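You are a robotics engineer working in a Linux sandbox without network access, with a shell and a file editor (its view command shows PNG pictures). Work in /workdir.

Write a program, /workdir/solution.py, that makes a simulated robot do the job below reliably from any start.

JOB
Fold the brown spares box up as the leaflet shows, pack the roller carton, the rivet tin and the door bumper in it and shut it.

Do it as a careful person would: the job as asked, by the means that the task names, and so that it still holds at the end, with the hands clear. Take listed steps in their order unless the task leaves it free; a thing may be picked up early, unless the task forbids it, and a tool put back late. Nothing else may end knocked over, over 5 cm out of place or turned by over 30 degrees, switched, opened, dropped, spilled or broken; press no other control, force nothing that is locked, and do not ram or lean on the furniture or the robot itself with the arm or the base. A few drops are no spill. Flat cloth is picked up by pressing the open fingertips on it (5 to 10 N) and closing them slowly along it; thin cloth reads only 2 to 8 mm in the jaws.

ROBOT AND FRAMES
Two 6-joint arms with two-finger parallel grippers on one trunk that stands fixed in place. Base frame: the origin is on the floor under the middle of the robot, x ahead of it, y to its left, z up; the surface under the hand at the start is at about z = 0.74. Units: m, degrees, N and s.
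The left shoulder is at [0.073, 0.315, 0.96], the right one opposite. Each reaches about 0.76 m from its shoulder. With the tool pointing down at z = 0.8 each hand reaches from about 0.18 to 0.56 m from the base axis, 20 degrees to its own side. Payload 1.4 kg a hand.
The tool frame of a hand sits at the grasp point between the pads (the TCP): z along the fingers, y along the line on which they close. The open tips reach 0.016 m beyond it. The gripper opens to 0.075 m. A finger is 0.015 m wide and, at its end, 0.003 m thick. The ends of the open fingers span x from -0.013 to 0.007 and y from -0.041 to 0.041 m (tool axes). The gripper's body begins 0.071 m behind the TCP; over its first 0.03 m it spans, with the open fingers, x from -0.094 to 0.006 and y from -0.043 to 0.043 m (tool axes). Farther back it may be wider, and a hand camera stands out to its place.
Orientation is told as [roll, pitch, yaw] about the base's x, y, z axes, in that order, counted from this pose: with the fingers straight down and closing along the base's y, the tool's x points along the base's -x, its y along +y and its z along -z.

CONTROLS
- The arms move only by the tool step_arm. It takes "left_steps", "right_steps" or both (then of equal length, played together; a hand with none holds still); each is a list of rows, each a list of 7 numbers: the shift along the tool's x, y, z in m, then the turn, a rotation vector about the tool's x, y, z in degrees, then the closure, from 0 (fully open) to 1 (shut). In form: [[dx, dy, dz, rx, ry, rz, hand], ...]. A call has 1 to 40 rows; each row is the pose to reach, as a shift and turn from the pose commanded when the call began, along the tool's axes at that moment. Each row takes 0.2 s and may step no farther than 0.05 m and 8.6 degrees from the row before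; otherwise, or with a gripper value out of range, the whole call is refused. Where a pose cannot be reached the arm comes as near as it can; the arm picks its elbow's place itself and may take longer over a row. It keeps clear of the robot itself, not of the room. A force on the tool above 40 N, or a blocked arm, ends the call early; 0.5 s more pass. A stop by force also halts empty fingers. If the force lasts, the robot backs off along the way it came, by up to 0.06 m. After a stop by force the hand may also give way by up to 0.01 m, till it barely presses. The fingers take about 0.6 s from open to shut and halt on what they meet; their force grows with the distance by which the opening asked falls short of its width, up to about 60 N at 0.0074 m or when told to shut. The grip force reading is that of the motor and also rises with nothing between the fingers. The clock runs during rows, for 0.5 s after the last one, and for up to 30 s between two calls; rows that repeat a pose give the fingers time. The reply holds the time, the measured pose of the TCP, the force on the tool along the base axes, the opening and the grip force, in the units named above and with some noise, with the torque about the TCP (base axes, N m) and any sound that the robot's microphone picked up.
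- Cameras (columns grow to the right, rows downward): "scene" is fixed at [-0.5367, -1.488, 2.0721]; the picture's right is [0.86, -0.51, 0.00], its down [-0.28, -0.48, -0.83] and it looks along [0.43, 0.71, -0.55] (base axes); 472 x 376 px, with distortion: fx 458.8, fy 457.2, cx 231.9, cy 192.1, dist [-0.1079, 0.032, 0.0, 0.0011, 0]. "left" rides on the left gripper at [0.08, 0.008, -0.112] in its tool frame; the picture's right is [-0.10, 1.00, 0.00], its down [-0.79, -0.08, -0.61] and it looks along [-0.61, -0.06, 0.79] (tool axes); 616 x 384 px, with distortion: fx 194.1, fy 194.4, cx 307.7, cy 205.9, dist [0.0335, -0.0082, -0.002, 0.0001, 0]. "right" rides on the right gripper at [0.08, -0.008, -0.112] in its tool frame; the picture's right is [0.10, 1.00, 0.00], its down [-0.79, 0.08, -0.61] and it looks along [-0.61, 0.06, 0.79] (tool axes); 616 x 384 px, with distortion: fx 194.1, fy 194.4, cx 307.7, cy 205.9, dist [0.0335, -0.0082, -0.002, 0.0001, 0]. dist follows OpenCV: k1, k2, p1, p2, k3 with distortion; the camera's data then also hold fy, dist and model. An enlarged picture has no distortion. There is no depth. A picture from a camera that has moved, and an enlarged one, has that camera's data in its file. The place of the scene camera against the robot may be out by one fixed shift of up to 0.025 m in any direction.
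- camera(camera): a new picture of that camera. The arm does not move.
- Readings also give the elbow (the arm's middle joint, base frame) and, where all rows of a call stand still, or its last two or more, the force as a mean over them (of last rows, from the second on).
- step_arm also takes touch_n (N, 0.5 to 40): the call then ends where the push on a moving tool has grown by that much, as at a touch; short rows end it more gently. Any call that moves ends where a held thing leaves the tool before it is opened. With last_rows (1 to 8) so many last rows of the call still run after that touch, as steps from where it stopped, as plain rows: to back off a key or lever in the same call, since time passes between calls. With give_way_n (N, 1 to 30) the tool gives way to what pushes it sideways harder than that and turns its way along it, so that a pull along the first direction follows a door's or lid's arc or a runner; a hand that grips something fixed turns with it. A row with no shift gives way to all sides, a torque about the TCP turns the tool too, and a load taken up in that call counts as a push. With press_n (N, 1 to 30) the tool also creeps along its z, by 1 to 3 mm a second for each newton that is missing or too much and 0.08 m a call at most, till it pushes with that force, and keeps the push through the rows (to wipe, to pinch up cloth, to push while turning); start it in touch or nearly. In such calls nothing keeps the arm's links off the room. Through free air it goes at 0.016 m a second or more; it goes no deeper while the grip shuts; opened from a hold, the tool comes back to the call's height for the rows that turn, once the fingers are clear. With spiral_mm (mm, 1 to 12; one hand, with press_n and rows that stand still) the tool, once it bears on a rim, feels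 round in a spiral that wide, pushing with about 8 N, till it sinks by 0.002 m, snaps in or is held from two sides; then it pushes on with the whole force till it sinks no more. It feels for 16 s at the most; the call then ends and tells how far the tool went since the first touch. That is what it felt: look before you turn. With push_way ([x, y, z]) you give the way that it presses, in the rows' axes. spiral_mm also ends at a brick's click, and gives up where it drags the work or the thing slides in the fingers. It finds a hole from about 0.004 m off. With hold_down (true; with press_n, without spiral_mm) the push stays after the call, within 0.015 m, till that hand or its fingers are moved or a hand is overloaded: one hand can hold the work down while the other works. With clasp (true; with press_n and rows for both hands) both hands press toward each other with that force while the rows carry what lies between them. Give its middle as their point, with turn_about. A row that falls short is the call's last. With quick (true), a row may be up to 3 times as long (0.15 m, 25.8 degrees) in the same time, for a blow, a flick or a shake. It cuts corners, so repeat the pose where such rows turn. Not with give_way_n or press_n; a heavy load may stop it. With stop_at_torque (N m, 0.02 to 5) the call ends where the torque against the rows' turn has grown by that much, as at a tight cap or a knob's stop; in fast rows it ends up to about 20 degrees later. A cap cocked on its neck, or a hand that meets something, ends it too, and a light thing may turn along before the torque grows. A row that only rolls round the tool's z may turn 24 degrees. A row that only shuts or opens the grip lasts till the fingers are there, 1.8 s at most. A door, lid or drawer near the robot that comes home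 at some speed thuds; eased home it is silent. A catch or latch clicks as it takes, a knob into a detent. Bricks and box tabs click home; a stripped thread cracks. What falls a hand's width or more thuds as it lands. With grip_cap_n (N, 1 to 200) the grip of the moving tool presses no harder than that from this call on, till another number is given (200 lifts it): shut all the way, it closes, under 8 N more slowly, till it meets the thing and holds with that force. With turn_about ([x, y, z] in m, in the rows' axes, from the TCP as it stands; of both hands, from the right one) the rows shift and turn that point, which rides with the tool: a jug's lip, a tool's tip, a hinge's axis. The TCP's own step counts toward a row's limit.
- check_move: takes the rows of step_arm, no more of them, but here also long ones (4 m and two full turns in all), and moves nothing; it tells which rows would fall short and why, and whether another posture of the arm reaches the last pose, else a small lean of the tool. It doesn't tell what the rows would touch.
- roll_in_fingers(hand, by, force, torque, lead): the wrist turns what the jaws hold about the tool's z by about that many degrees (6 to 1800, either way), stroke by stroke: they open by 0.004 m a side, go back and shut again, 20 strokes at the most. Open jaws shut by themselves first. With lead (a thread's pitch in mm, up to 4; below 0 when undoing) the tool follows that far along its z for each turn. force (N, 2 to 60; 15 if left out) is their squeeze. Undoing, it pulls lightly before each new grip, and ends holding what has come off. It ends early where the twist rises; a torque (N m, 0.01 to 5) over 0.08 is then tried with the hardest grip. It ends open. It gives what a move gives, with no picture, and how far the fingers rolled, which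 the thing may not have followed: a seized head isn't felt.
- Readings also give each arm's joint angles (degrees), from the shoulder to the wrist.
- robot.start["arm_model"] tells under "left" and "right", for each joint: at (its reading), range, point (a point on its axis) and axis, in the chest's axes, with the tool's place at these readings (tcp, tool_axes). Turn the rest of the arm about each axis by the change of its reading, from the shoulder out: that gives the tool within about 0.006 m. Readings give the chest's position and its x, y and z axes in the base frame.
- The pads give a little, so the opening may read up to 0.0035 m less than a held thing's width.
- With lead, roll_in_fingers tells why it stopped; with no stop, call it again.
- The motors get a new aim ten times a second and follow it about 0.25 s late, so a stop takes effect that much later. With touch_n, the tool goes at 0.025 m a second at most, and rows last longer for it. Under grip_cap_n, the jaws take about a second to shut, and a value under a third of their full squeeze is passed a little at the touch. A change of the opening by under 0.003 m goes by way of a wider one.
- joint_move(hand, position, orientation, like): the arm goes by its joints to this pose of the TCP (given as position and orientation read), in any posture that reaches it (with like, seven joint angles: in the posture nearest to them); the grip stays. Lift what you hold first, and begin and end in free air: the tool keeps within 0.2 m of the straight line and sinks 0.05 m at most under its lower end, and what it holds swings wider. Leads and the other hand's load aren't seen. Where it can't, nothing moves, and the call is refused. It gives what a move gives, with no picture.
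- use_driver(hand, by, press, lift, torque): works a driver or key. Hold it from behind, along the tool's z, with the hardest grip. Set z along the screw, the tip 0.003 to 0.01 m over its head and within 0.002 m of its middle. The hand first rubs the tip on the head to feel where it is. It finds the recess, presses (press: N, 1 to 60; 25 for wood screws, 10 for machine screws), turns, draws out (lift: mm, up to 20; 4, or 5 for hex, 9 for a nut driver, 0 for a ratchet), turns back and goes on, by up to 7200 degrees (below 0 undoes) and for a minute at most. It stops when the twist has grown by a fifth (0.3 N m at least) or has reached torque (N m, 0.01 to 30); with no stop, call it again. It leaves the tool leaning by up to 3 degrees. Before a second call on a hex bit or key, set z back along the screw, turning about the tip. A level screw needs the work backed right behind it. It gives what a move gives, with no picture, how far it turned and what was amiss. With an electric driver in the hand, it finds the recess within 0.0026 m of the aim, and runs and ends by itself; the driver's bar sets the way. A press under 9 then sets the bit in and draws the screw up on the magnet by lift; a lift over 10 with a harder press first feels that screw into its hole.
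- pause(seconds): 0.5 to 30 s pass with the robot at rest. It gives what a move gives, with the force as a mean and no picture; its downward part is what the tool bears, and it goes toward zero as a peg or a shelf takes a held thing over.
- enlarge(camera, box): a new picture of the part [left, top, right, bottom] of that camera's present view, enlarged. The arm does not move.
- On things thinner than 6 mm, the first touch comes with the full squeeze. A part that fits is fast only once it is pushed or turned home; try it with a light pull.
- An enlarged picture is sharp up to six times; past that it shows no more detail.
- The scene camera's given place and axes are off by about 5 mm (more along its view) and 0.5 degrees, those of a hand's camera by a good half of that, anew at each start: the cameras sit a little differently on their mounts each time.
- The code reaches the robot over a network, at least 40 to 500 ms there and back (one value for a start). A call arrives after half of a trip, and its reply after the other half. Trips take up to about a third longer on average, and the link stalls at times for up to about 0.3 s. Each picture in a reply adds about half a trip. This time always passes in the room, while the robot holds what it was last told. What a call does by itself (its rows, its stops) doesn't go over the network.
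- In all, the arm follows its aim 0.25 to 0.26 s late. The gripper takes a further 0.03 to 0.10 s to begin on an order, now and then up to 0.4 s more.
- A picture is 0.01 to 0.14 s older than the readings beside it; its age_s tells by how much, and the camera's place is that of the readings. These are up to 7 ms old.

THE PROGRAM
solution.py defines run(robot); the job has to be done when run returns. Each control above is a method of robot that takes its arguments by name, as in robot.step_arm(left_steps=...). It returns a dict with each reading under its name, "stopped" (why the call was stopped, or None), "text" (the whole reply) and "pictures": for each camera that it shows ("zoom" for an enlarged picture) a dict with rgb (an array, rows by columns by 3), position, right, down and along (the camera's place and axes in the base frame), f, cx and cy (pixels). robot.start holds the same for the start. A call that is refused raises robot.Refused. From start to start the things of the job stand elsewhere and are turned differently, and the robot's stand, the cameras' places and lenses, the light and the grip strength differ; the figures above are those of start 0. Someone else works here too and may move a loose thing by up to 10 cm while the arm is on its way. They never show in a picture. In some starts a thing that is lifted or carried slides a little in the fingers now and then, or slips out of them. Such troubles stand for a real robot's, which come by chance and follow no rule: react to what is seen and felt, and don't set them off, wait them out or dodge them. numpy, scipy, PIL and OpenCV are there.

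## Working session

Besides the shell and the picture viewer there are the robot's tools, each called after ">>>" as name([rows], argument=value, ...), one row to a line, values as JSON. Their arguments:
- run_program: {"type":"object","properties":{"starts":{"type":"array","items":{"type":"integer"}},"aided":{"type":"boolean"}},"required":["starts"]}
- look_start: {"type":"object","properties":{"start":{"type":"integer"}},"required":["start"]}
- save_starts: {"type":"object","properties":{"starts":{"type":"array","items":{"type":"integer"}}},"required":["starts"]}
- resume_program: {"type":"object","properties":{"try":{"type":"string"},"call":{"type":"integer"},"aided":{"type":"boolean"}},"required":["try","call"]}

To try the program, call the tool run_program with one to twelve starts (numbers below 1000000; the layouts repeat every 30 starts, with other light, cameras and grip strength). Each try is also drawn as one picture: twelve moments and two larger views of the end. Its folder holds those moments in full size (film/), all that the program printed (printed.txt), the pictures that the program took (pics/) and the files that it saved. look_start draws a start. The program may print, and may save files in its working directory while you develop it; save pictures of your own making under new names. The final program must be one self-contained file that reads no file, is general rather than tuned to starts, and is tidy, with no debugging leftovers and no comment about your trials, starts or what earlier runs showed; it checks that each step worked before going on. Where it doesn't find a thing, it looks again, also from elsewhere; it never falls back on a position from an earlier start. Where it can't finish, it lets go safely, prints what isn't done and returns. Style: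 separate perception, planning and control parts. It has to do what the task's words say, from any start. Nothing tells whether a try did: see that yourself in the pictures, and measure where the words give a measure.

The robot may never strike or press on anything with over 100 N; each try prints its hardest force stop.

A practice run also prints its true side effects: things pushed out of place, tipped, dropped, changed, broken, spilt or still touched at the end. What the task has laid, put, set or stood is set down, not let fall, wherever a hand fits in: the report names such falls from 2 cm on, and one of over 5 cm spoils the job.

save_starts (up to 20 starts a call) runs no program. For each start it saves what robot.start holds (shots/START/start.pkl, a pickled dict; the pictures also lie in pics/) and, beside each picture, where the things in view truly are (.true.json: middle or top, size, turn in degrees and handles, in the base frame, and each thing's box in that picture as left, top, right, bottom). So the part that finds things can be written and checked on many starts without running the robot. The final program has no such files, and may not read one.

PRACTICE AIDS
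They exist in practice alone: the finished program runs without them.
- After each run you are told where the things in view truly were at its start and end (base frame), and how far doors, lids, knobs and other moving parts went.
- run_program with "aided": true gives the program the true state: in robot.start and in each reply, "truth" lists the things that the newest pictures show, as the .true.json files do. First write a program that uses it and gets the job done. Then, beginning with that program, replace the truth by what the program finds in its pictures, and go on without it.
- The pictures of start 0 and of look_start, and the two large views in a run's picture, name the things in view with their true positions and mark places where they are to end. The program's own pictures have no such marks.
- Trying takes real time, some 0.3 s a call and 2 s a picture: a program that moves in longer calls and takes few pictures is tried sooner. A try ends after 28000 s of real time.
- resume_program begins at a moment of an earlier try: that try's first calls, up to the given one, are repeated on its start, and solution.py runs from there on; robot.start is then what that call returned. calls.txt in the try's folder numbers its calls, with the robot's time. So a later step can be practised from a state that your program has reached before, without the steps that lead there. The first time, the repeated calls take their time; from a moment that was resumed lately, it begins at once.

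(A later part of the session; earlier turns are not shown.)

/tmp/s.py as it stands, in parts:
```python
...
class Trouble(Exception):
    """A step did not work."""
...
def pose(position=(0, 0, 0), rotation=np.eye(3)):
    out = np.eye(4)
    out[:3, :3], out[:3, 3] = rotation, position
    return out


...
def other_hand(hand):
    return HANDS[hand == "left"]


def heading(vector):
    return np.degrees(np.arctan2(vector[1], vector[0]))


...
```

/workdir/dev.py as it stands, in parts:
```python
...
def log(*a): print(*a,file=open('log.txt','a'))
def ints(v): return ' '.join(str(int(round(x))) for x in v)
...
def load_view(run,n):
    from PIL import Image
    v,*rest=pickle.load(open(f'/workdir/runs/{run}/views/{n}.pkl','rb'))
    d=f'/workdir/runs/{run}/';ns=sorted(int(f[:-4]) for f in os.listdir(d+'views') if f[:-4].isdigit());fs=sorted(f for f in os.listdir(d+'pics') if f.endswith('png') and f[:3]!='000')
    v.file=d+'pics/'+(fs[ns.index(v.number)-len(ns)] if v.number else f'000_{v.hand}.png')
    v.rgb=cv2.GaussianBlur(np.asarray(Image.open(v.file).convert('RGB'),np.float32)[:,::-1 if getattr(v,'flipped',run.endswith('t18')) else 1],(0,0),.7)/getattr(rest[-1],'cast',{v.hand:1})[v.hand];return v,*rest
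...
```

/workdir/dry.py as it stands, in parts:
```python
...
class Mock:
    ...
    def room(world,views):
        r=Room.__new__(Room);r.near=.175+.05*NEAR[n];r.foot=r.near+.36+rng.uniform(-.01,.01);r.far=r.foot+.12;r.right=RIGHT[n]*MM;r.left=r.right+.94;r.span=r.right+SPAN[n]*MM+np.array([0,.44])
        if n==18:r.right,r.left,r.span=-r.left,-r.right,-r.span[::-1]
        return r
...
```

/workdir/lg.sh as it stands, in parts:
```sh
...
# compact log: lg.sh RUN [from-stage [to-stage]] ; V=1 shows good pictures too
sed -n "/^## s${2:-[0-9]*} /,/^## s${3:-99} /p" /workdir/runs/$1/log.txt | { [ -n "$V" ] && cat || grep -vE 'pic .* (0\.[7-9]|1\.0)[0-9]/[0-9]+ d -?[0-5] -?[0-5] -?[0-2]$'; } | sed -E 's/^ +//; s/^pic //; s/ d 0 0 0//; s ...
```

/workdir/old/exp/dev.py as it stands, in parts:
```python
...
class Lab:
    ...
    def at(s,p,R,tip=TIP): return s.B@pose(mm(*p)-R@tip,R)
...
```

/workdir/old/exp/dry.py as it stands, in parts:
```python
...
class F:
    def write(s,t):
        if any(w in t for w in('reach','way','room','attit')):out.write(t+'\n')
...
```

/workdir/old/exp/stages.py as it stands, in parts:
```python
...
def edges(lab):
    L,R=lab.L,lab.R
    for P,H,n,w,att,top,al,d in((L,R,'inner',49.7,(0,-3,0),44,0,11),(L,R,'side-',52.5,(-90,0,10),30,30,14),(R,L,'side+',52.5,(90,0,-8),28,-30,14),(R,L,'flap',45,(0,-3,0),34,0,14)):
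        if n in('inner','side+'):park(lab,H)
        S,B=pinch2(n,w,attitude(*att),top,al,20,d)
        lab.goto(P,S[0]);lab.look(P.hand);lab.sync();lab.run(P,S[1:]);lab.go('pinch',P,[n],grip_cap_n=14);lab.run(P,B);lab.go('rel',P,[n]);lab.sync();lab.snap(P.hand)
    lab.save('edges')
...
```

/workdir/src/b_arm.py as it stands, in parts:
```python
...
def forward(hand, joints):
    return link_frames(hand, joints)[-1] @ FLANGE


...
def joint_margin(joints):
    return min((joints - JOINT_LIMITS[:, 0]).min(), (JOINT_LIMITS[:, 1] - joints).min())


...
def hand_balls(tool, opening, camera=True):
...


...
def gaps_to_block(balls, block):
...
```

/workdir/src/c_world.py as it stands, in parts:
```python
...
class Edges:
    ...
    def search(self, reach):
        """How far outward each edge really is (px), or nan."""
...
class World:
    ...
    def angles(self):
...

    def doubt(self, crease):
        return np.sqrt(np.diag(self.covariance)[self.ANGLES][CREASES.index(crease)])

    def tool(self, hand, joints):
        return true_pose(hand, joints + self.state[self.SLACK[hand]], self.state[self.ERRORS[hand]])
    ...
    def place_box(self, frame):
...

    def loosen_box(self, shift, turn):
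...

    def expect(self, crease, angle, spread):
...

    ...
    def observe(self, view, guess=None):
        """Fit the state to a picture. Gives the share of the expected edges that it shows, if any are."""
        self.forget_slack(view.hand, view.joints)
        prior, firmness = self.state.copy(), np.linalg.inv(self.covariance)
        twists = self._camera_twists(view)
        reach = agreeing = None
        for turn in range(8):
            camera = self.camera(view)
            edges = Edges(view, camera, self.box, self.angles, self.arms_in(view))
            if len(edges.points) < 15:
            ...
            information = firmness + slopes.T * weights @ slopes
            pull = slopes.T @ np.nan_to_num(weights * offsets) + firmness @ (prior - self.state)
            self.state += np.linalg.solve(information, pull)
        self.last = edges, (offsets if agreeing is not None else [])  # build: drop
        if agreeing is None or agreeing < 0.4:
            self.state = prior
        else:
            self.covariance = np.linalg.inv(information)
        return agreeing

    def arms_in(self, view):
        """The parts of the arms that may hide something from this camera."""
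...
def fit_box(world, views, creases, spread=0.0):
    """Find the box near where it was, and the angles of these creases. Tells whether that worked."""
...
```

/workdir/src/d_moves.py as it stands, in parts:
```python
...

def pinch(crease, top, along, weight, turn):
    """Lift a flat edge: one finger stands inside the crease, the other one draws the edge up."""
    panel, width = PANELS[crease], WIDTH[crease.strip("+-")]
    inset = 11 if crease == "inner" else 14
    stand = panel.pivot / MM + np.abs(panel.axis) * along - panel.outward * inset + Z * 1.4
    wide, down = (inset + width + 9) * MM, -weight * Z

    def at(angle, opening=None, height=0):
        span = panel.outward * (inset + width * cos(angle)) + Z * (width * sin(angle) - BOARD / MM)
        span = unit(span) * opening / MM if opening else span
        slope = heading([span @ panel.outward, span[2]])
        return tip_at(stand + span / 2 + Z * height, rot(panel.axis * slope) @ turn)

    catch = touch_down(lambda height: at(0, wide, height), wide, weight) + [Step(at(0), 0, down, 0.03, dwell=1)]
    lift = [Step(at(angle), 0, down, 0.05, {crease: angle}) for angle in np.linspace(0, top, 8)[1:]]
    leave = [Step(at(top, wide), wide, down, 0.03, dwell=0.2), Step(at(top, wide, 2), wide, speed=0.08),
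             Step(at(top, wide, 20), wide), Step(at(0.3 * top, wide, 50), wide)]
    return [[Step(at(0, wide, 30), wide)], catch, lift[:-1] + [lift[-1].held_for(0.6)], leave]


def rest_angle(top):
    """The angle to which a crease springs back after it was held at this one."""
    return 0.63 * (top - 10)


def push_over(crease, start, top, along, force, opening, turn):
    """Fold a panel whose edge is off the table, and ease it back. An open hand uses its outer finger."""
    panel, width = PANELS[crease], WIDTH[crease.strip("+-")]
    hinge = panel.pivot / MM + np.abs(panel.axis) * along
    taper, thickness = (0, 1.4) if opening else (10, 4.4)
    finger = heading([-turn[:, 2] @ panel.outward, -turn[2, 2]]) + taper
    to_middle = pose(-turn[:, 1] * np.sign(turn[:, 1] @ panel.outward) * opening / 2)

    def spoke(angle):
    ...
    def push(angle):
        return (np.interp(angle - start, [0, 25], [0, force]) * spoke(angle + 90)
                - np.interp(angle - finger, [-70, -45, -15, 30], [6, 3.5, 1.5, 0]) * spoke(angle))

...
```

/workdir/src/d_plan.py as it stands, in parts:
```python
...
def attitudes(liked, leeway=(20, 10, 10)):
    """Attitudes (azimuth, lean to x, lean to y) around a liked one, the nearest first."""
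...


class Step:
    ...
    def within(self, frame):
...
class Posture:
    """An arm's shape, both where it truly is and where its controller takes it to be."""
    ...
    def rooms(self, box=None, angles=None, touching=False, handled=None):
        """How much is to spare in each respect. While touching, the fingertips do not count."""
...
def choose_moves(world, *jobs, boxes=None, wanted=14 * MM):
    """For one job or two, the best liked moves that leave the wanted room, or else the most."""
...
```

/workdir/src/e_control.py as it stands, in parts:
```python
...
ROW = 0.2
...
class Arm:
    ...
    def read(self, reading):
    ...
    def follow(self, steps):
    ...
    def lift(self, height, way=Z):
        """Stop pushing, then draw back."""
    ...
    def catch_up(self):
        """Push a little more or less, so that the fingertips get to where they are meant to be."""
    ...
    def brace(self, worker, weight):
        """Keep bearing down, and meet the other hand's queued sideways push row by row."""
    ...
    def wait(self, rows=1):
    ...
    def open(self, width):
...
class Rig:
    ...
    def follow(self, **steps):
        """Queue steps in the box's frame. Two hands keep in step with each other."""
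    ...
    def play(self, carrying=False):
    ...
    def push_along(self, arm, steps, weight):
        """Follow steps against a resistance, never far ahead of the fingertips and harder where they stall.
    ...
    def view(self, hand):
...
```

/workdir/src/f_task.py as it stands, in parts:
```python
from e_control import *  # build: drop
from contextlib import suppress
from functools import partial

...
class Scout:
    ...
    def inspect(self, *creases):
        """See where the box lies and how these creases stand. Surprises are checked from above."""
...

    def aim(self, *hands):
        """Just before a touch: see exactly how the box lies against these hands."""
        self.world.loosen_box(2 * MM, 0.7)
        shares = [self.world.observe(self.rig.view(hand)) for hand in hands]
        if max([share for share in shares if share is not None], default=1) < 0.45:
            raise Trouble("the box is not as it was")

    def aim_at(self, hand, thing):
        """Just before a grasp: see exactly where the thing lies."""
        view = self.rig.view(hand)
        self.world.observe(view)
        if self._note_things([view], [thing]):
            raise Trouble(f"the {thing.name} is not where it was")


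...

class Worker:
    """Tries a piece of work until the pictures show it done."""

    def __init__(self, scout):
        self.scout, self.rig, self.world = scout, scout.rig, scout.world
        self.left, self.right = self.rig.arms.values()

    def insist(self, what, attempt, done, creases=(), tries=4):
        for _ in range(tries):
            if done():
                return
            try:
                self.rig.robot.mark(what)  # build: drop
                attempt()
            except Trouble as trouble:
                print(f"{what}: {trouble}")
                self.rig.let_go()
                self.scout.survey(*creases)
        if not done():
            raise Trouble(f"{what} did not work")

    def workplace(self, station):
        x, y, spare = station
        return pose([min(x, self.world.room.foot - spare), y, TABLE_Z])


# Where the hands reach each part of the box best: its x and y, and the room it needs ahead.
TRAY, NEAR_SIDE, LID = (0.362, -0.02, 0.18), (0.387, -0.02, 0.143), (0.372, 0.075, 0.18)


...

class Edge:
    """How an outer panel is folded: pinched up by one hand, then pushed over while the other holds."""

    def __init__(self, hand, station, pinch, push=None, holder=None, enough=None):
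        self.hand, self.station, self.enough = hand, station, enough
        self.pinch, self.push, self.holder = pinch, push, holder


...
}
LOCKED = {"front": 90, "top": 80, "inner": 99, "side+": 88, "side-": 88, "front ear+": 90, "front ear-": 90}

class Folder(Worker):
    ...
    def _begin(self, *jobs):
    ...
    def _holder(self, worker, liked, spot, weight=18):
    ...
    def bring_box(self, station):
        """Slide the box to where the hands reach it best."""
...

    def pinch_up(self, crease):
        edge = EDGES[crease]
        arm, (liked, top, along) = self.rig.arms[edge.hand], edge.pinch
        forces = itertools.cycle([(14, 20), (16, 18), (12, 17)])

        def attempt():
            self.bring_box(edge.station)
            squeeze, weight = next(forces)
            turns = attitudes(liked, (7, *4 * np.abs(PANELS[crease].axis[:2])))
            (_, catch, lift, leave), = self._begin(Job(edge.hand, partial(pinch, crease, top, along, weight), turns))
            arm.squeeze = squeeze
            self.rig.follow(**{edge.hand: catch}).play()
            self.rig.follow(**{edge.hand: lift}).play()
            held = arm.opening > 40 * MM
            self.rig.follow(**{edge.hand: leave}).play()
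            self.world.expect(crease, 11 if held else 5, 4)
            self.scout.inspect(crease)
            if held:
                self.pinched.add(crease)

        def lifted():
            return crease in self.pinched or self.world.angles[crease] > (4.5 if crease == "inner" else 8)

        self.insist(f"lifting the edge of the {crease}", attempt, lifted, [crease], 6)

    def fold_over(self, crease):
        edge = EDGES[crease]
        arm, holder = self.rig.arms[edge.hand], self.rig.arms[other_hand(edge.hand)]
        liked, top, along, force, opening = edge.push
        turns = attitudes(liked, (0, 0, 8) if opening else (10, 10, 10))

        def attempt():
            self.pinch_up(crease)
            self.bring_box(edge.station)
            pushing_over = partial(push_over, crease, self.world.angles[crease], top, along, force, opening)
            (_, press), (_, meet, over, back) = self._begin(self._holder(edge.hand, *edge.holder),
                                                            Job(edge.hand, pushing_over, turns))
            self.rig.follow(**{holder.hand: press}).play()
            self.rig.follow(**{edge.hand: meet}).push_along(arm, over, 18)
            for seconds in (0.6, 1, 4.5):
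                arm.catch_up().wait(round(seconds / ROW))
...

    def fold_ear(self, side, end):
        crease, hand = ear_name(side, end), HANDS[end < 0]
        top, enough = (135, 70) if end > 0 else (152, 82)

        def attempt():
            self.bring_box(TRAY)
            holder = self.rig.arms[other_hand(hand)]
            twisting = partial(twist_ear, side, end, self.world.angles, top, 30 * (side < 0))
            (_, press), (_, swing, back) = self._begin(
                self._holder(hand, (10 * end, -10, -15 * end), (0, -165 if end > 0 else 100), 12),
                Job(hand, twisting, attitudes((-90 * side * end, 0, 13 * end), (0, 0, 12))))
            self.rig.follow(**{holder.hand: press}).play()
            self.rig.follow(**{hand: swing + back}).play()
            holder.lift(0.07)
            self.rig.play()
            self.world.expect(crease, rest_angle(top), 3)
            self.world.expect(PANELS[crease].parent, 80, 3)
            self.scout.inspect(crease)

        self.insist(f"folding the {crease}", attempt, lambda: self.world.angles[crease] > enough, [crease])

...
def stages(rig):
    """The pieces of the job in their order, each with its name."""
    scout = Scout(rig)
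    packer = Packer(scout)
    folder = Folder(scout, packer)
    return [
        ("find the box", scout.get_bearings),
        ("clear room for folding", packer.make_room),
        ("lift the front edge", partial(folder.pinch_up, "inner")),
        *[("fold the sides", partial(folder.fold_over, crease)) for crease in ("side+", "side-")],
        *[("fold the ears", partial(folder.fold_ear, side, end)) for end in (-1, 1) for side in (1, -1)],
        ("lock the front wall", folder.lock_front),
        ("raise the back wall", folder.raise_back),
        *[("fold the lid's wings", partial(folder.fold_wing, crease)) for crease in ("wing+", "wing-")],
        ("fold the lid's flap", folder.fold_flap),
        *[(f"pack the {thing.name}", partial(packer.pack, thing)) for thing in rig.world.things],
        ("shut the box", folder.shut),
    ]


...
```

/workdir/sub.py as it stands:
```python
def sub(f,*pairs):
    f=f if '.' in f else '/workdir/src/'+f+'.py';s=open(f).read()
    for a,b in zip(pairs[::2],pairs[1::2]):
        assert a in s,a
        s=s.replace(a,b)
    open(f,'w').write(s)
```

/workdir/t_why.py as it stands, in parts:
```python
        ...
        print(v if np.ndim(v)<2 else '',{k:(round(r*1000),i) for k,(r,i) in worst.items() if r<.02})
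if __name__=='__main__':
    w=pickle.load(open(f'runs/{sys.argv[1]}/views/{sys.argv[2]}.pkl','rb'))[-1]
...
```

```bash
cd /workdir && cat > /tmp/t.py <<'E'
from t_why import *
import re,glob
for d in sorted(glob.glob('runs/079_*'))+['runs/075_start29']:
    L=open(d+'/log.txt').read()
    m=re.search(r'# lifting the edge of the side- \d+.*?(?=\n(!!|  fit .*side-=))',L,re.S)
    if not m:continue
    pics=re.findall(r'pic (\d+) (.)',m[0]);n=pics[-1][0] if m[1]=='!!' else pics[-3][0]
    w=pickle.load(open(f'{d}/views/{n}.pkl','rb'))[-1]
    turns=attitudes((-90,0,10),(7,0,4))
    mv,=choose_moves(w,Job('left',partial(pinch,'side-',30,30,20),turns))
    out=[]
    for s in (mv[1][-1],mv[2][-1]):
        p=Posture.at(w,'left',s.within(w.box));g=gaps_to_block(p.told_hand,PLATFORM);g2=gaps_to_block(p.told,PLATFORM)
        out+=[round(g.min()*1000),ints(p.told_hand[g.argmin()]*1000),round(g2.min()*1000),ints(hand_balls(forward('left',p.aim),0)[-1]*1000)]
    print(d[-11:],m[1][:2],ints(w.box[:2,3]*1000),round(w.chosen[1]*1000),out)
E
python - <<'E'
import sys;sys.path.insert(0,'/workdir');exec(open('/tmp/t.py').read())
E
```

```text
079_start62    369 -20 16 [22, '191 -37 807 12', 22, '231 144 840 24', 88, '260 -57 817 12', 88, '311 124 830 24']
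079_start64    362 -18 6 [15, '184 -46 808 12', 15, '217 137 840 24', 80, '252 -62 817 12', 80, '294 121 829 24']
079_start65    368 -20 19 [25, '195 -31 808 12', 25, '240 149 841 24', 92, '264 -51 817 12', 92, '319 129 829 24']
079_start66    359 -19 9 [17, '185 -41 807 12', 17, '224 140 842 24', 81, '253 -59 818 12', 81, '301 123 832 24']
079_start67    374 -15 22 [28, '198 -23 808 12', 28, '249 155 843 24', 96, '268 -42 820 12', 96, '329 136 832 24']
079_start68    361 -20 2 [8, '176 -43 808 12', 8, '218 138 841 24', 71, '243 -65 817 12', 71, '297 115 830 24']
079_start70    355 -12 3 [9, '179 -26 811 12', 9, '225 154 843 24', 75, '247 -44 823 12', 75, '302 136 832 24']
079_start73    359 -18 12 [21, '190 -30 806 12', 21, '238 149 842 24', 87, '259 -48 818 12', 87, '316 131 830 24']
079_start77    367 -19 12 [24, '193 -34 806 12', 24, '234 147 842 24', 89, '261 -50 819 12', 89, '311 131 831 24']
079_start78    369 -20 16 [22, '191 -38 806 12', 22, '233 142 840 24', 87, '259 -54 819 12', 87, '310 127 830 24']
079_start80    371 -15 15 [24, '195 -29 811 12', 24, '227 154 842 24', 92, '264 -52 818 12', 92, '307 131 832 24']Traceback (most recent call last):
  File "<stdin>", line 1, in <module>
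  File "<string>", line 10, in <module>
  File "/workdir/src/d_plan.py", line 129, in choose_moves
    raise Trouble("the hands have no room to work")
a_geometry.Trouble: the hands have no room to work
```

```bash
cd /workdir && sed -i 's/fit \.\*side-=/fit [^\\n]*side-=/' /tmp/t.py && python - <<'E'
import sys;sys.path.insert(0,'/workdir');exec(open('/tmp/t.py').read())
E
grep -h "gauge" runs/079_*/log.txt | cut -c1-24 | tr '\n' ' '
```

```text
079_start62    387 -20 28 [34, '204 -36 805 12', 34, '252 144 839 24', 102, '274 -55 817 12', 102, '332 124 827 24']
079_start64    383 -19 19 [25, '194 -43 806 12', 25, '245 136 837 24', 91, '263 -59 819 12', 91, '323 120 825 24']
079_start65    387 -21 27 [33, '203 -29 806 12', 33, '265 146 839 24', 101, '273 -48 818 12', 101, '344 127 825 24']
079_start66    382 -20 27 [33, '202 -41 805 12', 33, '249 139 839 24', 99, '271 -57 817 12', 99, '328 123 828 24']
079_start67    390 -20 38 [44, '214 -29 805 12', 44, '263 150 840 24', 112, '284 -47 817 12', 112, '343 132 829 24']
079_start68 !! 388 -19 16 [22, '191 -40 806 12', 22, '250 136 838 24', 88, '260 -61 817 12', 88, '329 115 826 24']
079_start70    385 -19 25 [31, '201 -31 807 12', 31, '257 147 838 24', 99, '271 -49 820 12', 99, '335 129 825 24']
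079_start73    387 -20 36 [42, '212 -32 803 12', 42, '267 145 838 24', 110, '282 -49 816 12', 110, '346 128 825 24']
079_start77    387 -20 30 [36, '206 -31 804 12', 36, '258 147 839 24', 103, '275 -47 818 12', 103, '336 131 827 24']
079_start78    384 -20 30 [36, '206 -38 805 12', 36, '247 143 839 24', 103, '275 -53 817 12', 103, '326 128 829 24']
079_start80    390 -20 26 [32, '202 -34 808 12', 32, '249 147 839 24', 101, '273 -54 819 12', 101, '329 126 828 24']
075_start29 !! 370 -18 8 [15, '185 -58 810 12', 15, '219 124 845 24', 79, '251 -76 818 12', 79, '299 106 833 24']
gauge [-8.7  4.9  0. ] [ gauge [-7.3  8.1  0. ] [ gauge [-3.8 -3.6  0. ] [ gauge [-5.1  4.   0. ] [ gauge [-5.2 -8.5  0. ] [ gauge [-2.2 13.6  0. ] [ gauge [0.7 1.8 0. ] [0.  gauge [-1.5 -3.   0. ] [ gauge [10.1 -0.2  0. ] [ gauge [-4.4  1.   0. ] [ gauge [-4.5  5.   0. ] [ gauge [-6.5 14.2  0. ] [ 
```

```bash
cd /workdir && cp -r src old/src_079 && python - <<'E'
from sub import sub
import re
s=open('src/f_task.py').read()
a=s.index('class Edge:');b=s.index('LOCKED = ')
s=s[:a]+'''# A flat edge is first pinched up by one hand. Attitudes are the liked ones, and places are in mm.
Pinch = namedtuple("Pinch", "hand station attitude angle along dip squeeze")
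PINCHES = {"inner": Pinch("left", TRAY, (0, -3, 0), angle=44, along=0, dip=0, squeeze=14),
           "side+": Pinch("right", TRAY, (90, 0, -6), angle=30, along=-30, dip=1.5, squeeze=12),
           "side-": Pinch("left", NEAR_SIDE, (-90, 0, 10), angle=31, along=30, dip=1, squeeze=12),
           "flap": Pinch("right", LID, (0, -3, 0), angle=38, along=0, dip=0, squeeze=14)}

# The same hand then pushes a side wall over, while the other one holds the floor down at a spot.
Push = namedtuple("Push", "attitude along opening holder spot")
PUSHES = {"side+": Push((75, -8, -25), along=5, opening=0, holder=(-90, -18, 8), spot=(-55, 35)),
          "side-": Push((-87, -6, 30), along=15, opening=60 * MM, holder=(10, -3, -18), spot=(30, -55))}

'''+s[b:]
a=s.index('    def pinch_up(');b=s.index('    def fold_ear(')
s=s[:a]+'''    def pinch_up(self, crease):
        way = PINCHES[crease]
        arm, turns = self.rig.arms[way.hand], attitudes(way.attitude, (7, *4 * np.abs(PANELS[crease].axis[:2])))
        variations = itertools.cycle([(20, 0), (18, 1.5), (18, -1), (17, 3), (17, 0)])

        def attempt():
            self.bring_box(way.station)
            weight, deeper = next(variations)
            pinching = partial(pinch, crease, way.angle, way.along, weight, way.dip + deeper)
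            (_, catch, lift, leave), = self._begin(Job(arm.hand, pinching, turns))
            arm.squeeze = way.squeeze
            self.rig.follow(**{arm.hand: catch}).play()
            self.rig.follow(**{arm.hand: lift}).play()
            held = arm.opening > 40 * MM
            self.rig.follow(**{arm.hand: leave}).play()
            self.world.expect(crease, 11 if held else 5, 4)
            self.scout.inspect(crease)
            if held:
                self.pinched.add(crease)

        def lifted():
            return crease in self.pinched or self.world.angles[crease] > (4.5 if crease == "inner" else 8)

        self.insist(f"lifting the edge of the {crease}", attempt, lifted, [crease], tries=6)

    def fold_side(self, crease):
        way, arm, top = PUSHES[crease], self.rig.arms[PINCHES[crease].hand], 140
        holder = self.rig.arms[other_hand(arm.hand)]
        turns = attitudes(way.attitude, (0, 0, 8) if way.opening else (10, 10, 10))

        def attempt():
            self.pinch_up(crease)
            self.bring_box(PINCHES[crease].station)
            pushing_over = partial(push_over, crease, self.world.angles[crease], top, way.along, way.opening)
            (_, press), (_, meet, over, back) = self._begin(self._holder(arm.hand, way.holder, way.spot),
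                                                            Job(arm.hand, pushing_over, turns))
            self.rig.follow(**{holder.hand: press}).play()
            self.rig.follow(**{arm.hand: meet}).push_along(arm, over, 18)
            for seconds in (0.6, 1, 4.5):
                arm.catch_up().wait(round(seconds / ROW))
                self.rig.play()
            self.rig.follow(**{arm.hand: back})
            holder.brace(arm, 18).lift(0.07)
            self.rig.play()
            self.world.expect(crease, rest_angle(top), 3)
            self.scout.inspect(crease)
            if self.world.angles[crease] < 8:
                self.pinched.discard(crease)

        self.insist(f"folding the {crease}", attempt, lambda: self.world.angles[crease] > 73, [crease])

'''+s[b:]
open('src/f_task.py','w').write(s)
sub('f_task','folder.fold_over','folder.fold_side',
'from contextlib import suppress\n','from collections import namedtuple\nfrom contextlib import suppress\n',
'''        x, y, spare = station
        return pose([min(x, self.world.room.foot - spare), y, TABLE_Z])


# Where the hands reach each part of the box best: its x and y, and the room it needs ahead.
TRAY, NEAR_SIDE, LID = (0.362, -0.02, 0.18), (0.387, -0.02, 0.143), (0.372, 0.075, 0.18)
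''','''        room = self.world.room
        return pose([min(station.x, room.foot - station.ahead), max(station.y, room.right + station.beside), TABLE_Z])
''',
'''class Worker:
''','''# Where the box lies best for a piece of work, and the room that this needs ahead and on the right.
Station = namedtuple("Station", "x y ahead beside")
TRAY = Station(0.362, -0.02, 0.18, 0.35)
NEAR_SIDE = Station(0.393, -0.02, 0.143, 0.35)
LID = Station(0.372, 0.078, 0.18, 0.49)


class Worker:
''',
'''        self.world.loosen_box(2 * MM, 0.7)
        shares = [self.world.observe(self.rig.view(hand)) for hand in hands]
        if max([share for share in shares if share is not None], default=1) < 0.45:
            raise Trouble("the box is not as it was")
''','''        self.world.loosen_box(2 * MM, 0.7)
        self._recognise_box([self.rig.view(hand) for hand in hands], 0.45)
''',
'''    def aim(self, *hands):''','''    def _recognise_box(self, views, needed):
        shares = [self.world.observe(view) for view in views]
        if max([share for share in shares if share is not None], default=1) < needed:
            raise Trouble("the box is not as it was")

    def aim(self, *hands):''',
'''        self.world.observe(view)
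        if self._note_things''','''        self._recognise_box([view], 0.28)
        if self._note_things''')
sub('c_world','''    def doubt(self, crease):
        return np.sqrt(np.diag(self.covariance)[self.ANGLES][CREASES.index(crease)])

''','',
'Gives the share of the expected edges that it shows, if any are.','Gives the share of the expected edges that it shows, if there are many.',
'''        return agreeing

''','''        return agreeing if len(edges.points) > 55 else None

''')
sub('d_moves','''def pinch(crease, top, along, weight, turn):
    """Lift a flat edge: one finger stands inside the crease, the other one draws the edge up."""''',
'''def pinch(crease, top, along, weight, dip, turn):
    """Lift a flat edge: one finger stands inside the crease, the other one draws the edge up.

    That outer finger aims below the table by the dip, so that it cannot pass over the edge.
    """''','(width * sin(angle) - BOARD / MM)','(width * sin(angle) - BOARD / MM - dip)',
'def push_over(crease, start, top, along, force, opening, turn):','def push_over(crease, start, top, along, opening, turn):',
'[0, 25], [0, force])','[0, 25], [0, 4])')
E
sed -i 's/^\n\n\n# Where the box/\n# Where/' src/f_task.py; (timeout 550 python dry.py 18 -v > d1.txt 2>&1 &) ; timeout 550 python dry.py 29 -v > d2.txt 2>&1; sleep 20; cat d1.txt d2.txt
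```

```text
start room 17 cpu 3 t 36
   right roller carton 364 -248 -> 413 27 tilt 0.0
   left roller carton 413 27 -> 480 415 tilt 0.0
   right rivet tin 495 -286 -> 413 27 tilt 0.0
   left rivet tin 413 27 -> 315 340 tilt 0.0
moving the rivet tin aside room 29 cpu 9 t 105
lifting the edge of the inner room 38 cpu 1 t 133
lifting the edge of the side+ room 14 cpu 1 t 168
lifting the edge of the side- room 16 cpu 1 t 210
folding the back ear+ room 16 cpu 4 t 242
folding the back ear- room 15 cpu 2 t 263
folding the front ear+ room 23 cpu 1 t 284
folding the front ear- room 21 cpu 1 t 304
locking the front wall room 21 cpu 1 t 344
lifting the edge of the flap room 10 cpu 6 t 394
folding the wing+ room 16 cpu 1 t 420
folding the wing- room 16 cpu 1 t 442
folding the flap room 11 cpu 4 t 464
   left roller carton 480 415 -> 344 125 tilt 0.0
packing the roller carton room 14 cpu 2 t 484
   left rivet tin 315 340 -> 420 127 tilt 0.0
packing the rivet tin room 23 cpu 6 t 501
   left door bumper 376 396 -> 374 74 tilt 0.0
packing the door bumper room 12 cpu 2 t 517
shutting the lid room 17 cpu 4 t 566
18 cpu 50 s 568 calls 216 pics 112 {'sliding the box': 4} {}
start room 18 cpu 4 t 37
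   left roller carton 438 257 -> 420 295 tilt 0.0
   left rivet tin 244 129 -> 525 235 tilt 0.0
   right door bumper 317 -451 -> 350 0 tilt 0.0
   left door bumper 350 0 -> 315 310 tilt 0.0
moving the door bumper aside room 28 cpu 9 t 101
lifting the edge of the inner room 38 cpu 1 t 129
lifting the edge of the side+ room 17 cpu 3 t 165
lifting the edge of the side- room 17 cpu 1 t 208
folding the back ear+ room 16 cpu 3 t 240
folding the back ear- room 14 cpu 1 t 260
folding the front ear+ room 23 cpu 1 t 282
folding the front ear- room 21 cpu 1 t 301
locking the front wall room 20 cpu 1 t 341
lifting the edge of the flap room 12 cpu 5 t 391
folding the wing+: the hands have no room to work
folding the wing+: the hands have no room to work
folding the wing+: the hands have no room to work
folding the wing+: the hands have no room to work
  STOPPED fold the lid's wings folding the wing+ did not work
29 cpu 52 s 425 calls 179 pics 104 {'sliding the box': 4, 'olding the wing+': 4} {}
```

```bash
cd /workdir && cat src/a_geometry.py | head -60; sed -n 64,164p src/c_things.py
```

```text
import cv2
import numpy as np
from scipy.spatial.transform import Rotation

# ======================================================================================
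# Geometry: poses are 4 x 4 matrices, lengths in m, angles in degrees
# ======================================================================================

MM = 0.001
X, Y, Z = np.eye(3)
DOWN = np.diag([-1.0, 1.0, -1.0])
HANDS = ("left", "right")
TABLE_Z = 0.74


class Trouble(Exception):
    """A step did not work."""


def unit(v):
    v = np.asarray(v, float)
    return v / np.maximum(np.linalg.norm(v, axis=-1, keepdims=True), 1e-12)


def mm(*values):
    return np.array(values, float) * MM


def sin(degrees):
    return np.sin(np.radians(degrees))


def cos(degrees):
    return np.cos(np.radians(degrees))


def wrap(degrees, period=360.0):
    return (degrees + period / 2) % period - period / 2


def rot(vector):
    """Rotation matrix of a rotation vector in degrees."""
    return cv2.Rodrigues(np.radians(np.asarray(vector, float)))[0]


def rotvec(matrix):
    return Rotation.from_matrix(matrix[:3, :3]).as_rotvec(degrees=True)


def pose(position=(0, 0, 0), rotation=np.eye(3)):
    out = np.eye(4)
    out[:3, :3], out[:3, 3] = rotation, position
    return out


def inverse(frame):
    return pose(-frame[:3, :3].T @ frame[:3, 3], frame[:3, :3].T)


def apply(frame, points):

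    def corners(self, frame, size):
        """The corners of its coloured part; of a tin that is the lid."""
        if self.is_round:
            turns = np.arange(0, 360, 20)
            shape = [(cos(turn) / 2, sin(turn) / 2, z) for turn in turns for z in (0.8, 1)]
        else:
            shape = list(itertools.product((-0.5, 0.5), (-0.5, 0.5), (0, 1)))
        return apply(frame, np.array(shape) * size)

    def balls(self, frame):
        radius = min(self.size) / 2
        grid = np.array(list(itertools.product(np.linspace(-1, 1, 4), repeat=2)))
        if self.is_round:
            grid /= np.maximum(np.linalg.norm(grid, axis=1, keepdims=True), 1)
        return carried(frame, np.array([[x, y, z, radius] for x, y in grid * (self.size[:2] / 2 - 0.7 * radius)
                                        for z in {radius, self.size[2] - radius}]))

    def likelihood(self, frame):
        """A place counts for more the nearer it is to where the thing was last."""
        return 1 if self.frame is None else np.interp(difference(self.frame, frame)[0], (0.03, 0.2), (1, 0.25))

    def in_slot(self, box):
        shift, turn = difference(box @ pose(self.slot), self.frame)
        return shift < 12 * MM and (self.is_round or abs(wrap(turn, 180)) < 20)

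    def gaps(self, balls):
        block = np.array([[-0.5, -0.5, 0], [0.5, 0.5, 1]]) * self.size
        return gaps_to_block(carried(inverse(self.frame), balls), block)


def blue_or_label(canvas):
    blue = warmth(canvas.rgb) < -0.2
    beside = cv2.dilate(blue.astype(np.uint8), np.ones((61, 61), np.uint8)) > 0
    return [blue | beside & (np.abs(warmth(canvas.rgb)) < 0.045) & (canvas.light > 1.05)]


def red(canvas):
    return [redness(canvas.rgb) > 0.16]


def black(canvas):
    return [(canvas.light < level) & (np.abs(warmth(canvas.rgb)) < 0.12) for level in (0.45, 0.62)]


def things_to_pack():
    return [Thing("roller carton", (75, 48, 22), (-30, 16), blue_or_label),
            Thing("rivet tin", (46, 46, 20), (46, 18), red, is_round=True),
            Thing("door bumper", (60, 26, 21), (0, -35), black)]


class Sighting:
    """Where a thing's shape fits a patch of its colour, and how well."""

    def __init__(self, world, canvas, thing, patch, unknown):
        evidence = np.where(patch, 1, np.where(unknown, 0, -1)).astype(np.float32)
        middle = canvas.on_level(np.argwhere(patch).mean(0)[::-1], TABLE_Z + 0.7 * min(thing.size))
        ground = world.ground(middle)

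        def frame(x):
            return pose([*x[:2], ground], rot(Z * x[2]))

        def fit(size, yaw):
            score, x = climb(lambda x: canvas.total(evidence, [thing.corners(frame(x), size)]),
                             [*middle[:2], yaw], (6 * MM, 6 * MM, 16), 3)
            return score * (1 if size is thing.rests[0] else 0.86), frame(x), size

        fits = [fit(size, yaw) for size in thing.rests for yaw in range(0, 180, 180 if thing.is_round else 60)]
        _, self.frame, self.size = max(fits, key=lambda result: result[0])
        cover = canvas.cover([thing.corners(self.frame, self.size)]) > 0
        self.area = (cover & patch).sum()
        self.overlap = self.area / (cover & ~unknown | patch).sum()
        inside = canvas.view.shows(apply(canvas.back, thing.corners(self.frame, self.size))).mean()
        self.shown = inside * self.area / max(cover.sum(), 1)

    @property
    def merit(self):
        return (self.overlap * self.shown) ** 4 * self.area ** 0.5


def sightings(world, canvas, thing):
    """The places on the table at which this view plainly shows the thing."""
    walls = canvas.cover([apply(world.box @ frame, PANEL_CORNERS[name])
                          for name, frame in fold(world.angles).items() if raised(name, frame)])
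    unknown = ~canvas.open | (walls > 0)
    contours = []
    for mask in thing.coloured(canvas):
        mask = (mask & canvas.open).astype(np.uint8)
        for tidying in (cv2.MORPH_CLOSE, cv2.MORPH_OPEN):
            mask = cv2.morphologyEx(mask, tidying, np.ones((5, 5), np.uint8))
        contours += cv2.findContours(mask, cv2.RETR_EXTERNAL, cv2.CHAIN_APPROX_NONE)[0]
    for contour in contours:
        middle = canvas.on_level(contour[:, 0].mean(0), TABLE_Z + 0.7 * min(thing.size))
        if cv2.contourArea(contour) < 25 or not world.room.on_table(middle, 0):
            continue
        patch = cv2.drawContours(np.zeros_like(mask), [contour], 0, 1, cv2.FILLED) > 0
        usual = canvas.cover([thing.corners(pose([*middle[:2], TABLE_Z]), thing.rests[0])]).sum()
        if 0.35 * usual < patch.sum() < 2 * usual:
            sighting = Sighting(world, canvas, thing, patch, unknown)
            if sighting.overlap > 0.68 and sighting.shown > 0.55:
                yield sighting
```

```bash
cd /workdir && cat > t_mc.py <<'E'
"""feasibility of lid moves over real calibrations and box scatter"""
from t_why import *
import glob,copy
def worlds(seed=0,n=99):
    rng=np.random.default_rng(seed)
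    for f in sorted(glob.glob('runs/07[359]_*/s9.pkl'))[:n]:
        w=pickle.load(open(f,'rb'))[0];w.things=[]
        for k,v in {**LOCKED,'back ear+':87,'back ear-':87}.items():w.expect(k,v,2)
        w.name=f[5:-7];yield w,rng
def put(w,rng,station,dy=0):
    wk=Worker.__new__(Worker);wk.world=w;g=wk.workplace(station)
    w.place_box(pose(g[:3,3]+mm(rng.uniform(-7,12),rng.uniform(-11,5)+dy,0),rot(Z*rng.uniform(-4,4))))
def limit(w,job,move):
    worst={}
    for i,s in enumerate(sum(move,[])):
        p=Posture.at(w,job.hand,s.within(w.box))
        for k,r in p.rooms(w.box,s.angles,True).items():
            if k=='joints':k+=str(1+np.minimum(p.joints-JOINT_LIMITS[:,0],JOINT_LIMITS[:,1]-p.joints).argmin()) if abs(r-joint_margin(p.joints)*2.5*MM)<1e-4 else 'S'
            if r<worst.get(k,(1,))[0]:worst[k]=(r,i)
    return ' '.join(f'{k}{r*1000:+.0f}@{i}' for k,(r,i) in worst.items() if r<.004)
def test(w,label,jobs):
    try:choose_moves(w,*jobs);r=w.chosen[1]*1000
    except Trouble:r=-9
    if r<3:print(w.name,label,ints(w.box[:2,3]*1000),f'{heading(w.box[:,0]):.0f} foot {w.room.foot*1000:.0f} room {r:.0f}',[limit(w,jobs[-1],jobs[-1].move_for(v)) for v in jobs[-1].variants[:4]],flush=True)
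    return r
if __name__=='__main__':
    res={}
    for seed in range(int(sys.argv[1]),int(sys.argv[2])):
      for w,rng in worlds(seed):
        put(w,rng,LID,-3);f=Folder.__new__(Folder);f.world=w
        class Got(Exception):pass
        def begin(*jobs):raise Got(jobs)
        f._begin=begin;f.pinch_up=lambda c:None;f.pinched=set()
        for label,angles,fn in [('raise',dict(flap=rng.uniform(8,14)),f.raise_back),('wing+',dict(back=rng.uniform(37,46),lid=rng.uniform(-1,3),flap=rng.uniform(0,6)),partial(f.fold_wing,'wing+')),('wing-',{'wing+':86},partial(f.fold_wing,'wing-')),('flap',{'wing-':86},f.fold_flap)]:
            for k,v in angles.items():w.expect(k,v,2)
            if len(sys.argv)>3 and label not in sys.argv[3:]:continue
            try:fn()
            except Got as g:res.setdefault(label,[]).append(test(w,label,g.args[0]))
    for k,v in res.items():print(k,len(v),np.percentile(v,[0,5,20,50]))
E
timeout 560 python t_mc.py 0 1 > d1.txt & timeout 560 python t_mc.py 1 2 > d2.txt; wait; cat d1.txt d2.txt | cut -c1-230
```

```text
Traceback (most recent call last):
  File "/workdir/t_mc.py", line 37, in <module>
    try:fn()
        ~~^^
  File "/workdir/src/f_task.py", line 433, in raise_back
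    self.insist("raising the back wall", attempt, lambda: self.world.angles["back"] > 33, BACK, tries=6)
    ~~~~~~~~~~~^^^^^^^^^^^^^^^^^^^^^^^^^^^^^^^^^^^^^^^^^^^^^^^^^^^^^^^^^^^^^^^^^^^^^^^^^^^^^^^^^^^^^^^^^
  File "/workdir/src/f_task.py", line 148, in insist
    self.rig.robot.mark(what)  # build: drop
    ^^^^^^^^
AttributeError: 'Folder' object has no attribute 'rig'
Traceback (most recent call last):
  File "/workdir/t_mc.py", line 37, in <module>
    try:fn()
        ~~^^
  File "/workdir/src/f_task.py", line 433, in raise_back
    self.insist("raising the back wall", attempt, lambda: self.world.angles["back"] > 33, BACK, tries=6)
    ~~~~~~~~~~~^^^^^^^^^^^^^^^^^^^^^^^^^^^^^^^^^^^^^^^^^^^^^^^^^^^^^^^^^^^^^^^^^^^^^^^^^^^^^^^^^^^^^^^^^
  File "/workdir/src/f_task.py", line 148, in insist
    self.rig.robot.mark(what)  # build: drop
    ^^^^^^^^
AttributeError: 'Folder' object has no attribute 'rig'
```

```bash
cd /workdir && sed -i 's/f._begin=begin;/f._begin=begin;f.insist=lambda what,attempt,*a,**k:attempt();/' t_mc.py && (timeout 560 python t_mc.py 0 1 > d1.txt & timeout 560 python t_mc.py 1 2 > d2.txt; wait); cat d1.txt d2.txt | cut -c1-230
```

```text
073_start11 wing+ 379 73 3 foot 630 room -3 ['joints6-3@24', 'joints6-3@24', 'joints6-3@24', 'joints6-3@24']
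073_start15 wing+ 378 74 2 foot 595 room 2 ['joints6+2@24', 'joints6+2@24', 'joints6+2@24', 'joints6+2@24']
075_start15 wing+ 373 76 2 foot 600 room 3 ['joints6+3@24', 'joints6+3@24', 'joints6+3@24', 'joints6+3@24']
075_start16 wing+ 383 64 3 foot 580 room -2 ['joints6-2@24', 'joints6-2@24', 'joints6-2@24', 'joints6-2@24']
075_start2 wing+ 375 71 3 foot 615 room 1 ['joints6+1@24', 'joints6+1@24', 'joints6+1@24', 'joints6+1@24']
075_start20 wing+ 379 64 2 foot 630 room 2 ['joints6+2@24', 'joints6+2@24', 'joints6+2@24', 'joints6+2@24']
075_start6 wing+ 381 71 3 foot 580 room -9 ['joints6-4@24', 'joints6-4@24', 'joints6-4@24', 'joints6-4@24']
079_start62 wing+ 370 75 4 foot 615 room 3 ['joints6+3@24', 'joints6+3@24', 'joints6+3@24', 'joints6+3@24']
079_start64 wing+ 373 72 4 foot 635 room 0 ['joints6+0@24', 'joints6+0@24', 'joints6+0@24', 'joints6+0@24']
079_start66 wing+ 380 75 4 foot 585 room -3 ['joints6-3@24', 'joints6-3@24', 'joints6-3@24', 'joints6-3@24']
raise 33 [ 5.4  8.6 10.3 12.2]
wing+ 33 [-9.  -2.9  1.9 11.5]
wing- 33 [ 7.6 10.6 16.  16. ]
flap 33 [ 8.8  9.2 12.6 13. ]
073_start18 raise 382 92 0 foot 645 room 2 ['room-10@2', 'room-19@2', 'room+2@0', 'room-9@0']
073_start3 wing+ 376 68 3 foot 580 room -2 ['joints6-2@24', 'joints6-2@24', 'joints6-2@24', 'joints6-2@24']
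073_start6 wing+ 381 78 3 foot 585 room -2 ['joints6-2@24', 'joints6-2@24', 'joints6-2@24', 'joints6-2@24']
075_start15 wing+ 381 65 3 foot 600 room -9 ['joints6-5@24', 'joints6-5@24', 'joints6-5@24', 'joints6-5@24']
075_start21 wing+ 374 73 3 foot 640 room 2 ['joints6+2@24', 'joints6+2@24', 'joints6+2@24', 'joints6+2@24']
raise 33 [ 1.6  8.3 10.3 12.2]
wing+ 33 [-9.  -2.1  6.6 12.3]
wing- 33 [ 8.6 10.9 16.  16. ]
flap 33 [ 9.2  9.2 12.3 14.2]
```

```bash
cd /workdir && for d in runs/079_*; do echo "${d: -2} $(sed -n '/^## s10/,$p' $d/log.txt | grep -E '^  (fit|lag)' | sed -E 's/ err [-0-9]+ [-0-9]+ [-0-9.]+//; s/(front|back) ear.=[-0-9/]+//g; s/(top|inner|side.)=[-0-9/]+//g; s/fit True //; s/lag the (lid|flap) did ?/L/' | awk '{if(NR>1&&$1=="box"){$1=$2=$3=$4=""}; printf "%s;",$0}' | sed -E 's/ +/ /g; s/; /;/g;s/;+/;/g')"; done
```

```text
62  box 377 59 0 ;flap=14/13;back=41/40 lid=-0/3 flap=0/9;back=39/40 wing+=86/87;back=38/39 wing-=82/85;back=39/38 lid=-0/0 flap=60/62;L 4 1 4;L2 1 0;back=90/89 lid=91/94;
64  box 373 54 1 ;flap=13/13;back=40/40 lid=1/3 flap=7/9;back=39/40 wing+=86/87;back=39/41 wing-=89/86;back=36/39 lid=4/2 flap=59/62;L 2 1 3;L1 0 0;back=98/89 lid=91/94;
65  box 373 61 1 ;flap=14/13;back=41/41 lid=-0/3 flap=8/8;back=40/40 wing+=86/87;back=39/40 wing-=87/86;back=40/40 lid=0/0 flap=61/61;L 4 2 4;L1 2 -1;back=96/88 lid=88/94;
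66  box 373 54 0 ;flap=13/13;back=40/40 lid=0/0 flap=8/9;back=39/40 wing+=85/86;back=39/40 wing-=81/84;back=38/38 lid=1/0 flap=61/62;L 4 1 3;L2 2 0;back=97/88 lid=82/94 wing-=82/88;
67  box 374 64 0 ;flap=14/14;back=39/40 lid=1/3 flap=10/9;back=39/40 wing+=85/87;back=39/40 wing-=88/86;back=38/39 lid=1/1 flap=60/62;L 3 2 4;L2 2 1;back=98/90 lid=80/93;
68  box 372 52 0 ;flap=14/14;back=40/40 lid=1/3 flap=7/9;back=40/40 wing+=85/86;back=40/41 wing-=90/86;back=39/39 lid=0/0 flap=59/60;L 3 1 4;L2 1 0;back=91/88 lid=94/94;
70  box 355 54 1 ;flap=13/13;back=39/40 lid=1/3 flap=9/8;back=39/40 wing+=85/87;back=39/41 wing-=90/86;back=38/40 lid=2/0 flap=60/62;L 4 0 3;L3 0 3;back=96/88 lid=89/94;
73  box 372 58 0 ;flap=13/13;back=40/40 lid=1/0 flap=7/9;back=39/40 wing+=85/87;back=39/40 wing-=89/86;back=37/38 lid=1/0 flap=60/62;L 4 2 4;L2 3 -1;back=97/88 lid=86/95;
77  box 361 59 0 ;flap=15/15;back=41/40 lid=-0/3 flap=5/9;back=39/40 wing+=86/87;back=39/40 wing-=91/87;back=38/39 lid=1/0 flap=61/63;L 0 1 3;L3 2 0;back=99/89 lid=79/93;
78  box 373 61 1 ;flap=13/13;back=-1/-0 lid=1/0 flap=13/13;back=-2/-0 lid=1/0 flap=12/13;back=-2/-0 lid=1/0 flap=12/13;
80  box 374 56 -0 ;flap=14/14;back=40/40 lid=-0/3 flap=10/9;back=40/40 wing+=85/87;back=40/41 wing-=89/86;back=38/39 lid=1/0 flap=61/62;L 3 2 4;L3 1 2;back=97/89 lid=91/94;
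89 
```

```bash
cd /workdir && cat t_fit.py | head -20; grep -n "def search_angles" -A22 src/c_world.py; cat > /tmp/t.py <<'E'
from dev import *
import glob,copy
for d in sorted(glob.glob('runs/079_*')):
    if 's17' not in open(d+'/log.txt').read():continue
    f=max(glob.glob(d+'/views/fit*.pkl'),key=lambda f:int(f.split('fit')[1][:-4]))
    w,ns,creases,spread,T,A,g=pickle.load(open(f,'rb'));vs=[load_view(d[5:],n)[0] for n in ns]
    ok=fit_box(w,vs,['lid'],spread);print(d[-2:],ok,*[f'{k} {w.angles[k]:.1f}/{A[k]}' for k in('back','lid')],'sum err %.1f'%(w.angles['back']+w.angles['lid']-A['back']-A['lid']))
E
python - <<'E'
import sys;sys.path.insert(0,'/workdir');exec(open('/tmp/t.py').read())
E
```

```text
"""t_fit.py RUN N.. : refit saved fit_box calls, draws pics/fit.png (red fit, green truth)"""
from dev import *
from PIL import Image
def draw(w,v,boxes):
    im=cv2.resize(np.asarray(Image.open(v.file).convert('RGB')),None,fx=1.5,fy=1.5);back=inverse(w.camera(v))
    for box,A,col in boxes:
        F=fold(A)
        for n,p in PANELS.items():
            o=np.vstack([np.linspace(a,b,8) for a,b in zip(p.outline,np.roll(p.outline,-1,0))]);P=apply(back@box@F[n],np.c_[o,np.full(len(o),.0014)])
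            for a,b in zip(P,P[1:]):
                if v.shows(np.array([a,b])).all():cv2.line(im,*[tuple(map(int,q*1.5*16+4)) for q in v.project(np.array([a,b]))],col,1,cv2.LINE_AA,4)
    return im
if __name__=='__main__':
    run=sys.argv[1];rows=[]
    for n in sys.argv[2:]:
        w,vs,creases,spread,T,A,g=pickle.load(open(f'/workdir/runs/{run}/views/fit{n}.pkl','rb'))
        views=[load_view(run,v)[0] for v in vs];t=time.time()
        ok=fit_box(w,views,creases,spread);D=inverse(g@T)@w.box
        print(n,ok,D[:2,3]*1000,[(c,round(w.angles[c]),A[c],round(w.doubt(c),1)) for c in creases],round(time.time()-t,1))
        rows.append(np.hstack([draw(w,v,[(g@T,A,(0,255,0)),(w.box,w.angles,(255,0,0))]) for v in views[:2]]))
315:def search_angles(world, matches, creases):
316-    """Set these creases to the angles that best explain the views."""
317-    def score(values):
318-        angles = {**expected, **dict(zip(creases, values))}
319-        surprise = np.minimum(np.abs(values - start), 30).sum()
320-        return sum(match.score(box, angles) for match in matches) - 3 * surprise
321-
322-    if not creases:
323-        return
324-    box, expected = world.box, world.angles
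325-    start = np.array([expected[crease] for crease in creases])
326-    grid = itertools.product(range(0, 111, (3, 8, 14)[len(creases) - 1]), repeat=len(creases))
327-    likeliest = sorted(map(np.array, grid), key=score)[-3:]
328-    peaks = [climb(score, values, [4.0] * len(creases), 2) for values in [start] + likeliest]
329-    for crease, angle in zip(creases, max(peaks, key=lambda peak: peak[0])[1]):
330-        world.expect(crease, angle, 3)
331-
332-
333-def fit_blank(world, views):
334-    """Find the flat blank. Tells whether both hands have seen it."""
335-    finds = sorted([(*find_blank(view, world.camera(view)), world.camera(view), view) for view in views],
336-                   key=lambda find: -find[0])
337-    finds, hands = [find for find in finds if find[0] > 0.4], set()
62 True back 88.9/88.9 lid 92.3/93.8 sum err -1.5
64 True back 89.5/88.8 lid 100.0/93.8 sum err 6.9
65 True back 89.1/88.1 lid 94.6/94.5 sum err 1.1
66 True back 89.3/88.2 lid 97.5/94.5 sum err 4.1
67 True back 90.5/89.9 lid 96.9/92.7 sum err 4.8
68 True back 88.9/88.4 lid 96.5/94.2 sum err 2.9
70 True back 91.2/88.5 lid 101.1/94.2 sum err 9.6
73 True back 89.3/87.8 lid 95.0/94.9 sum err 1.6
77 True back 89.7/89.2 lid 93.9/93.4 sum err 0.9
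80 True back 89.8/88.9 lid 100.2/93.7 sum err 7.4
```

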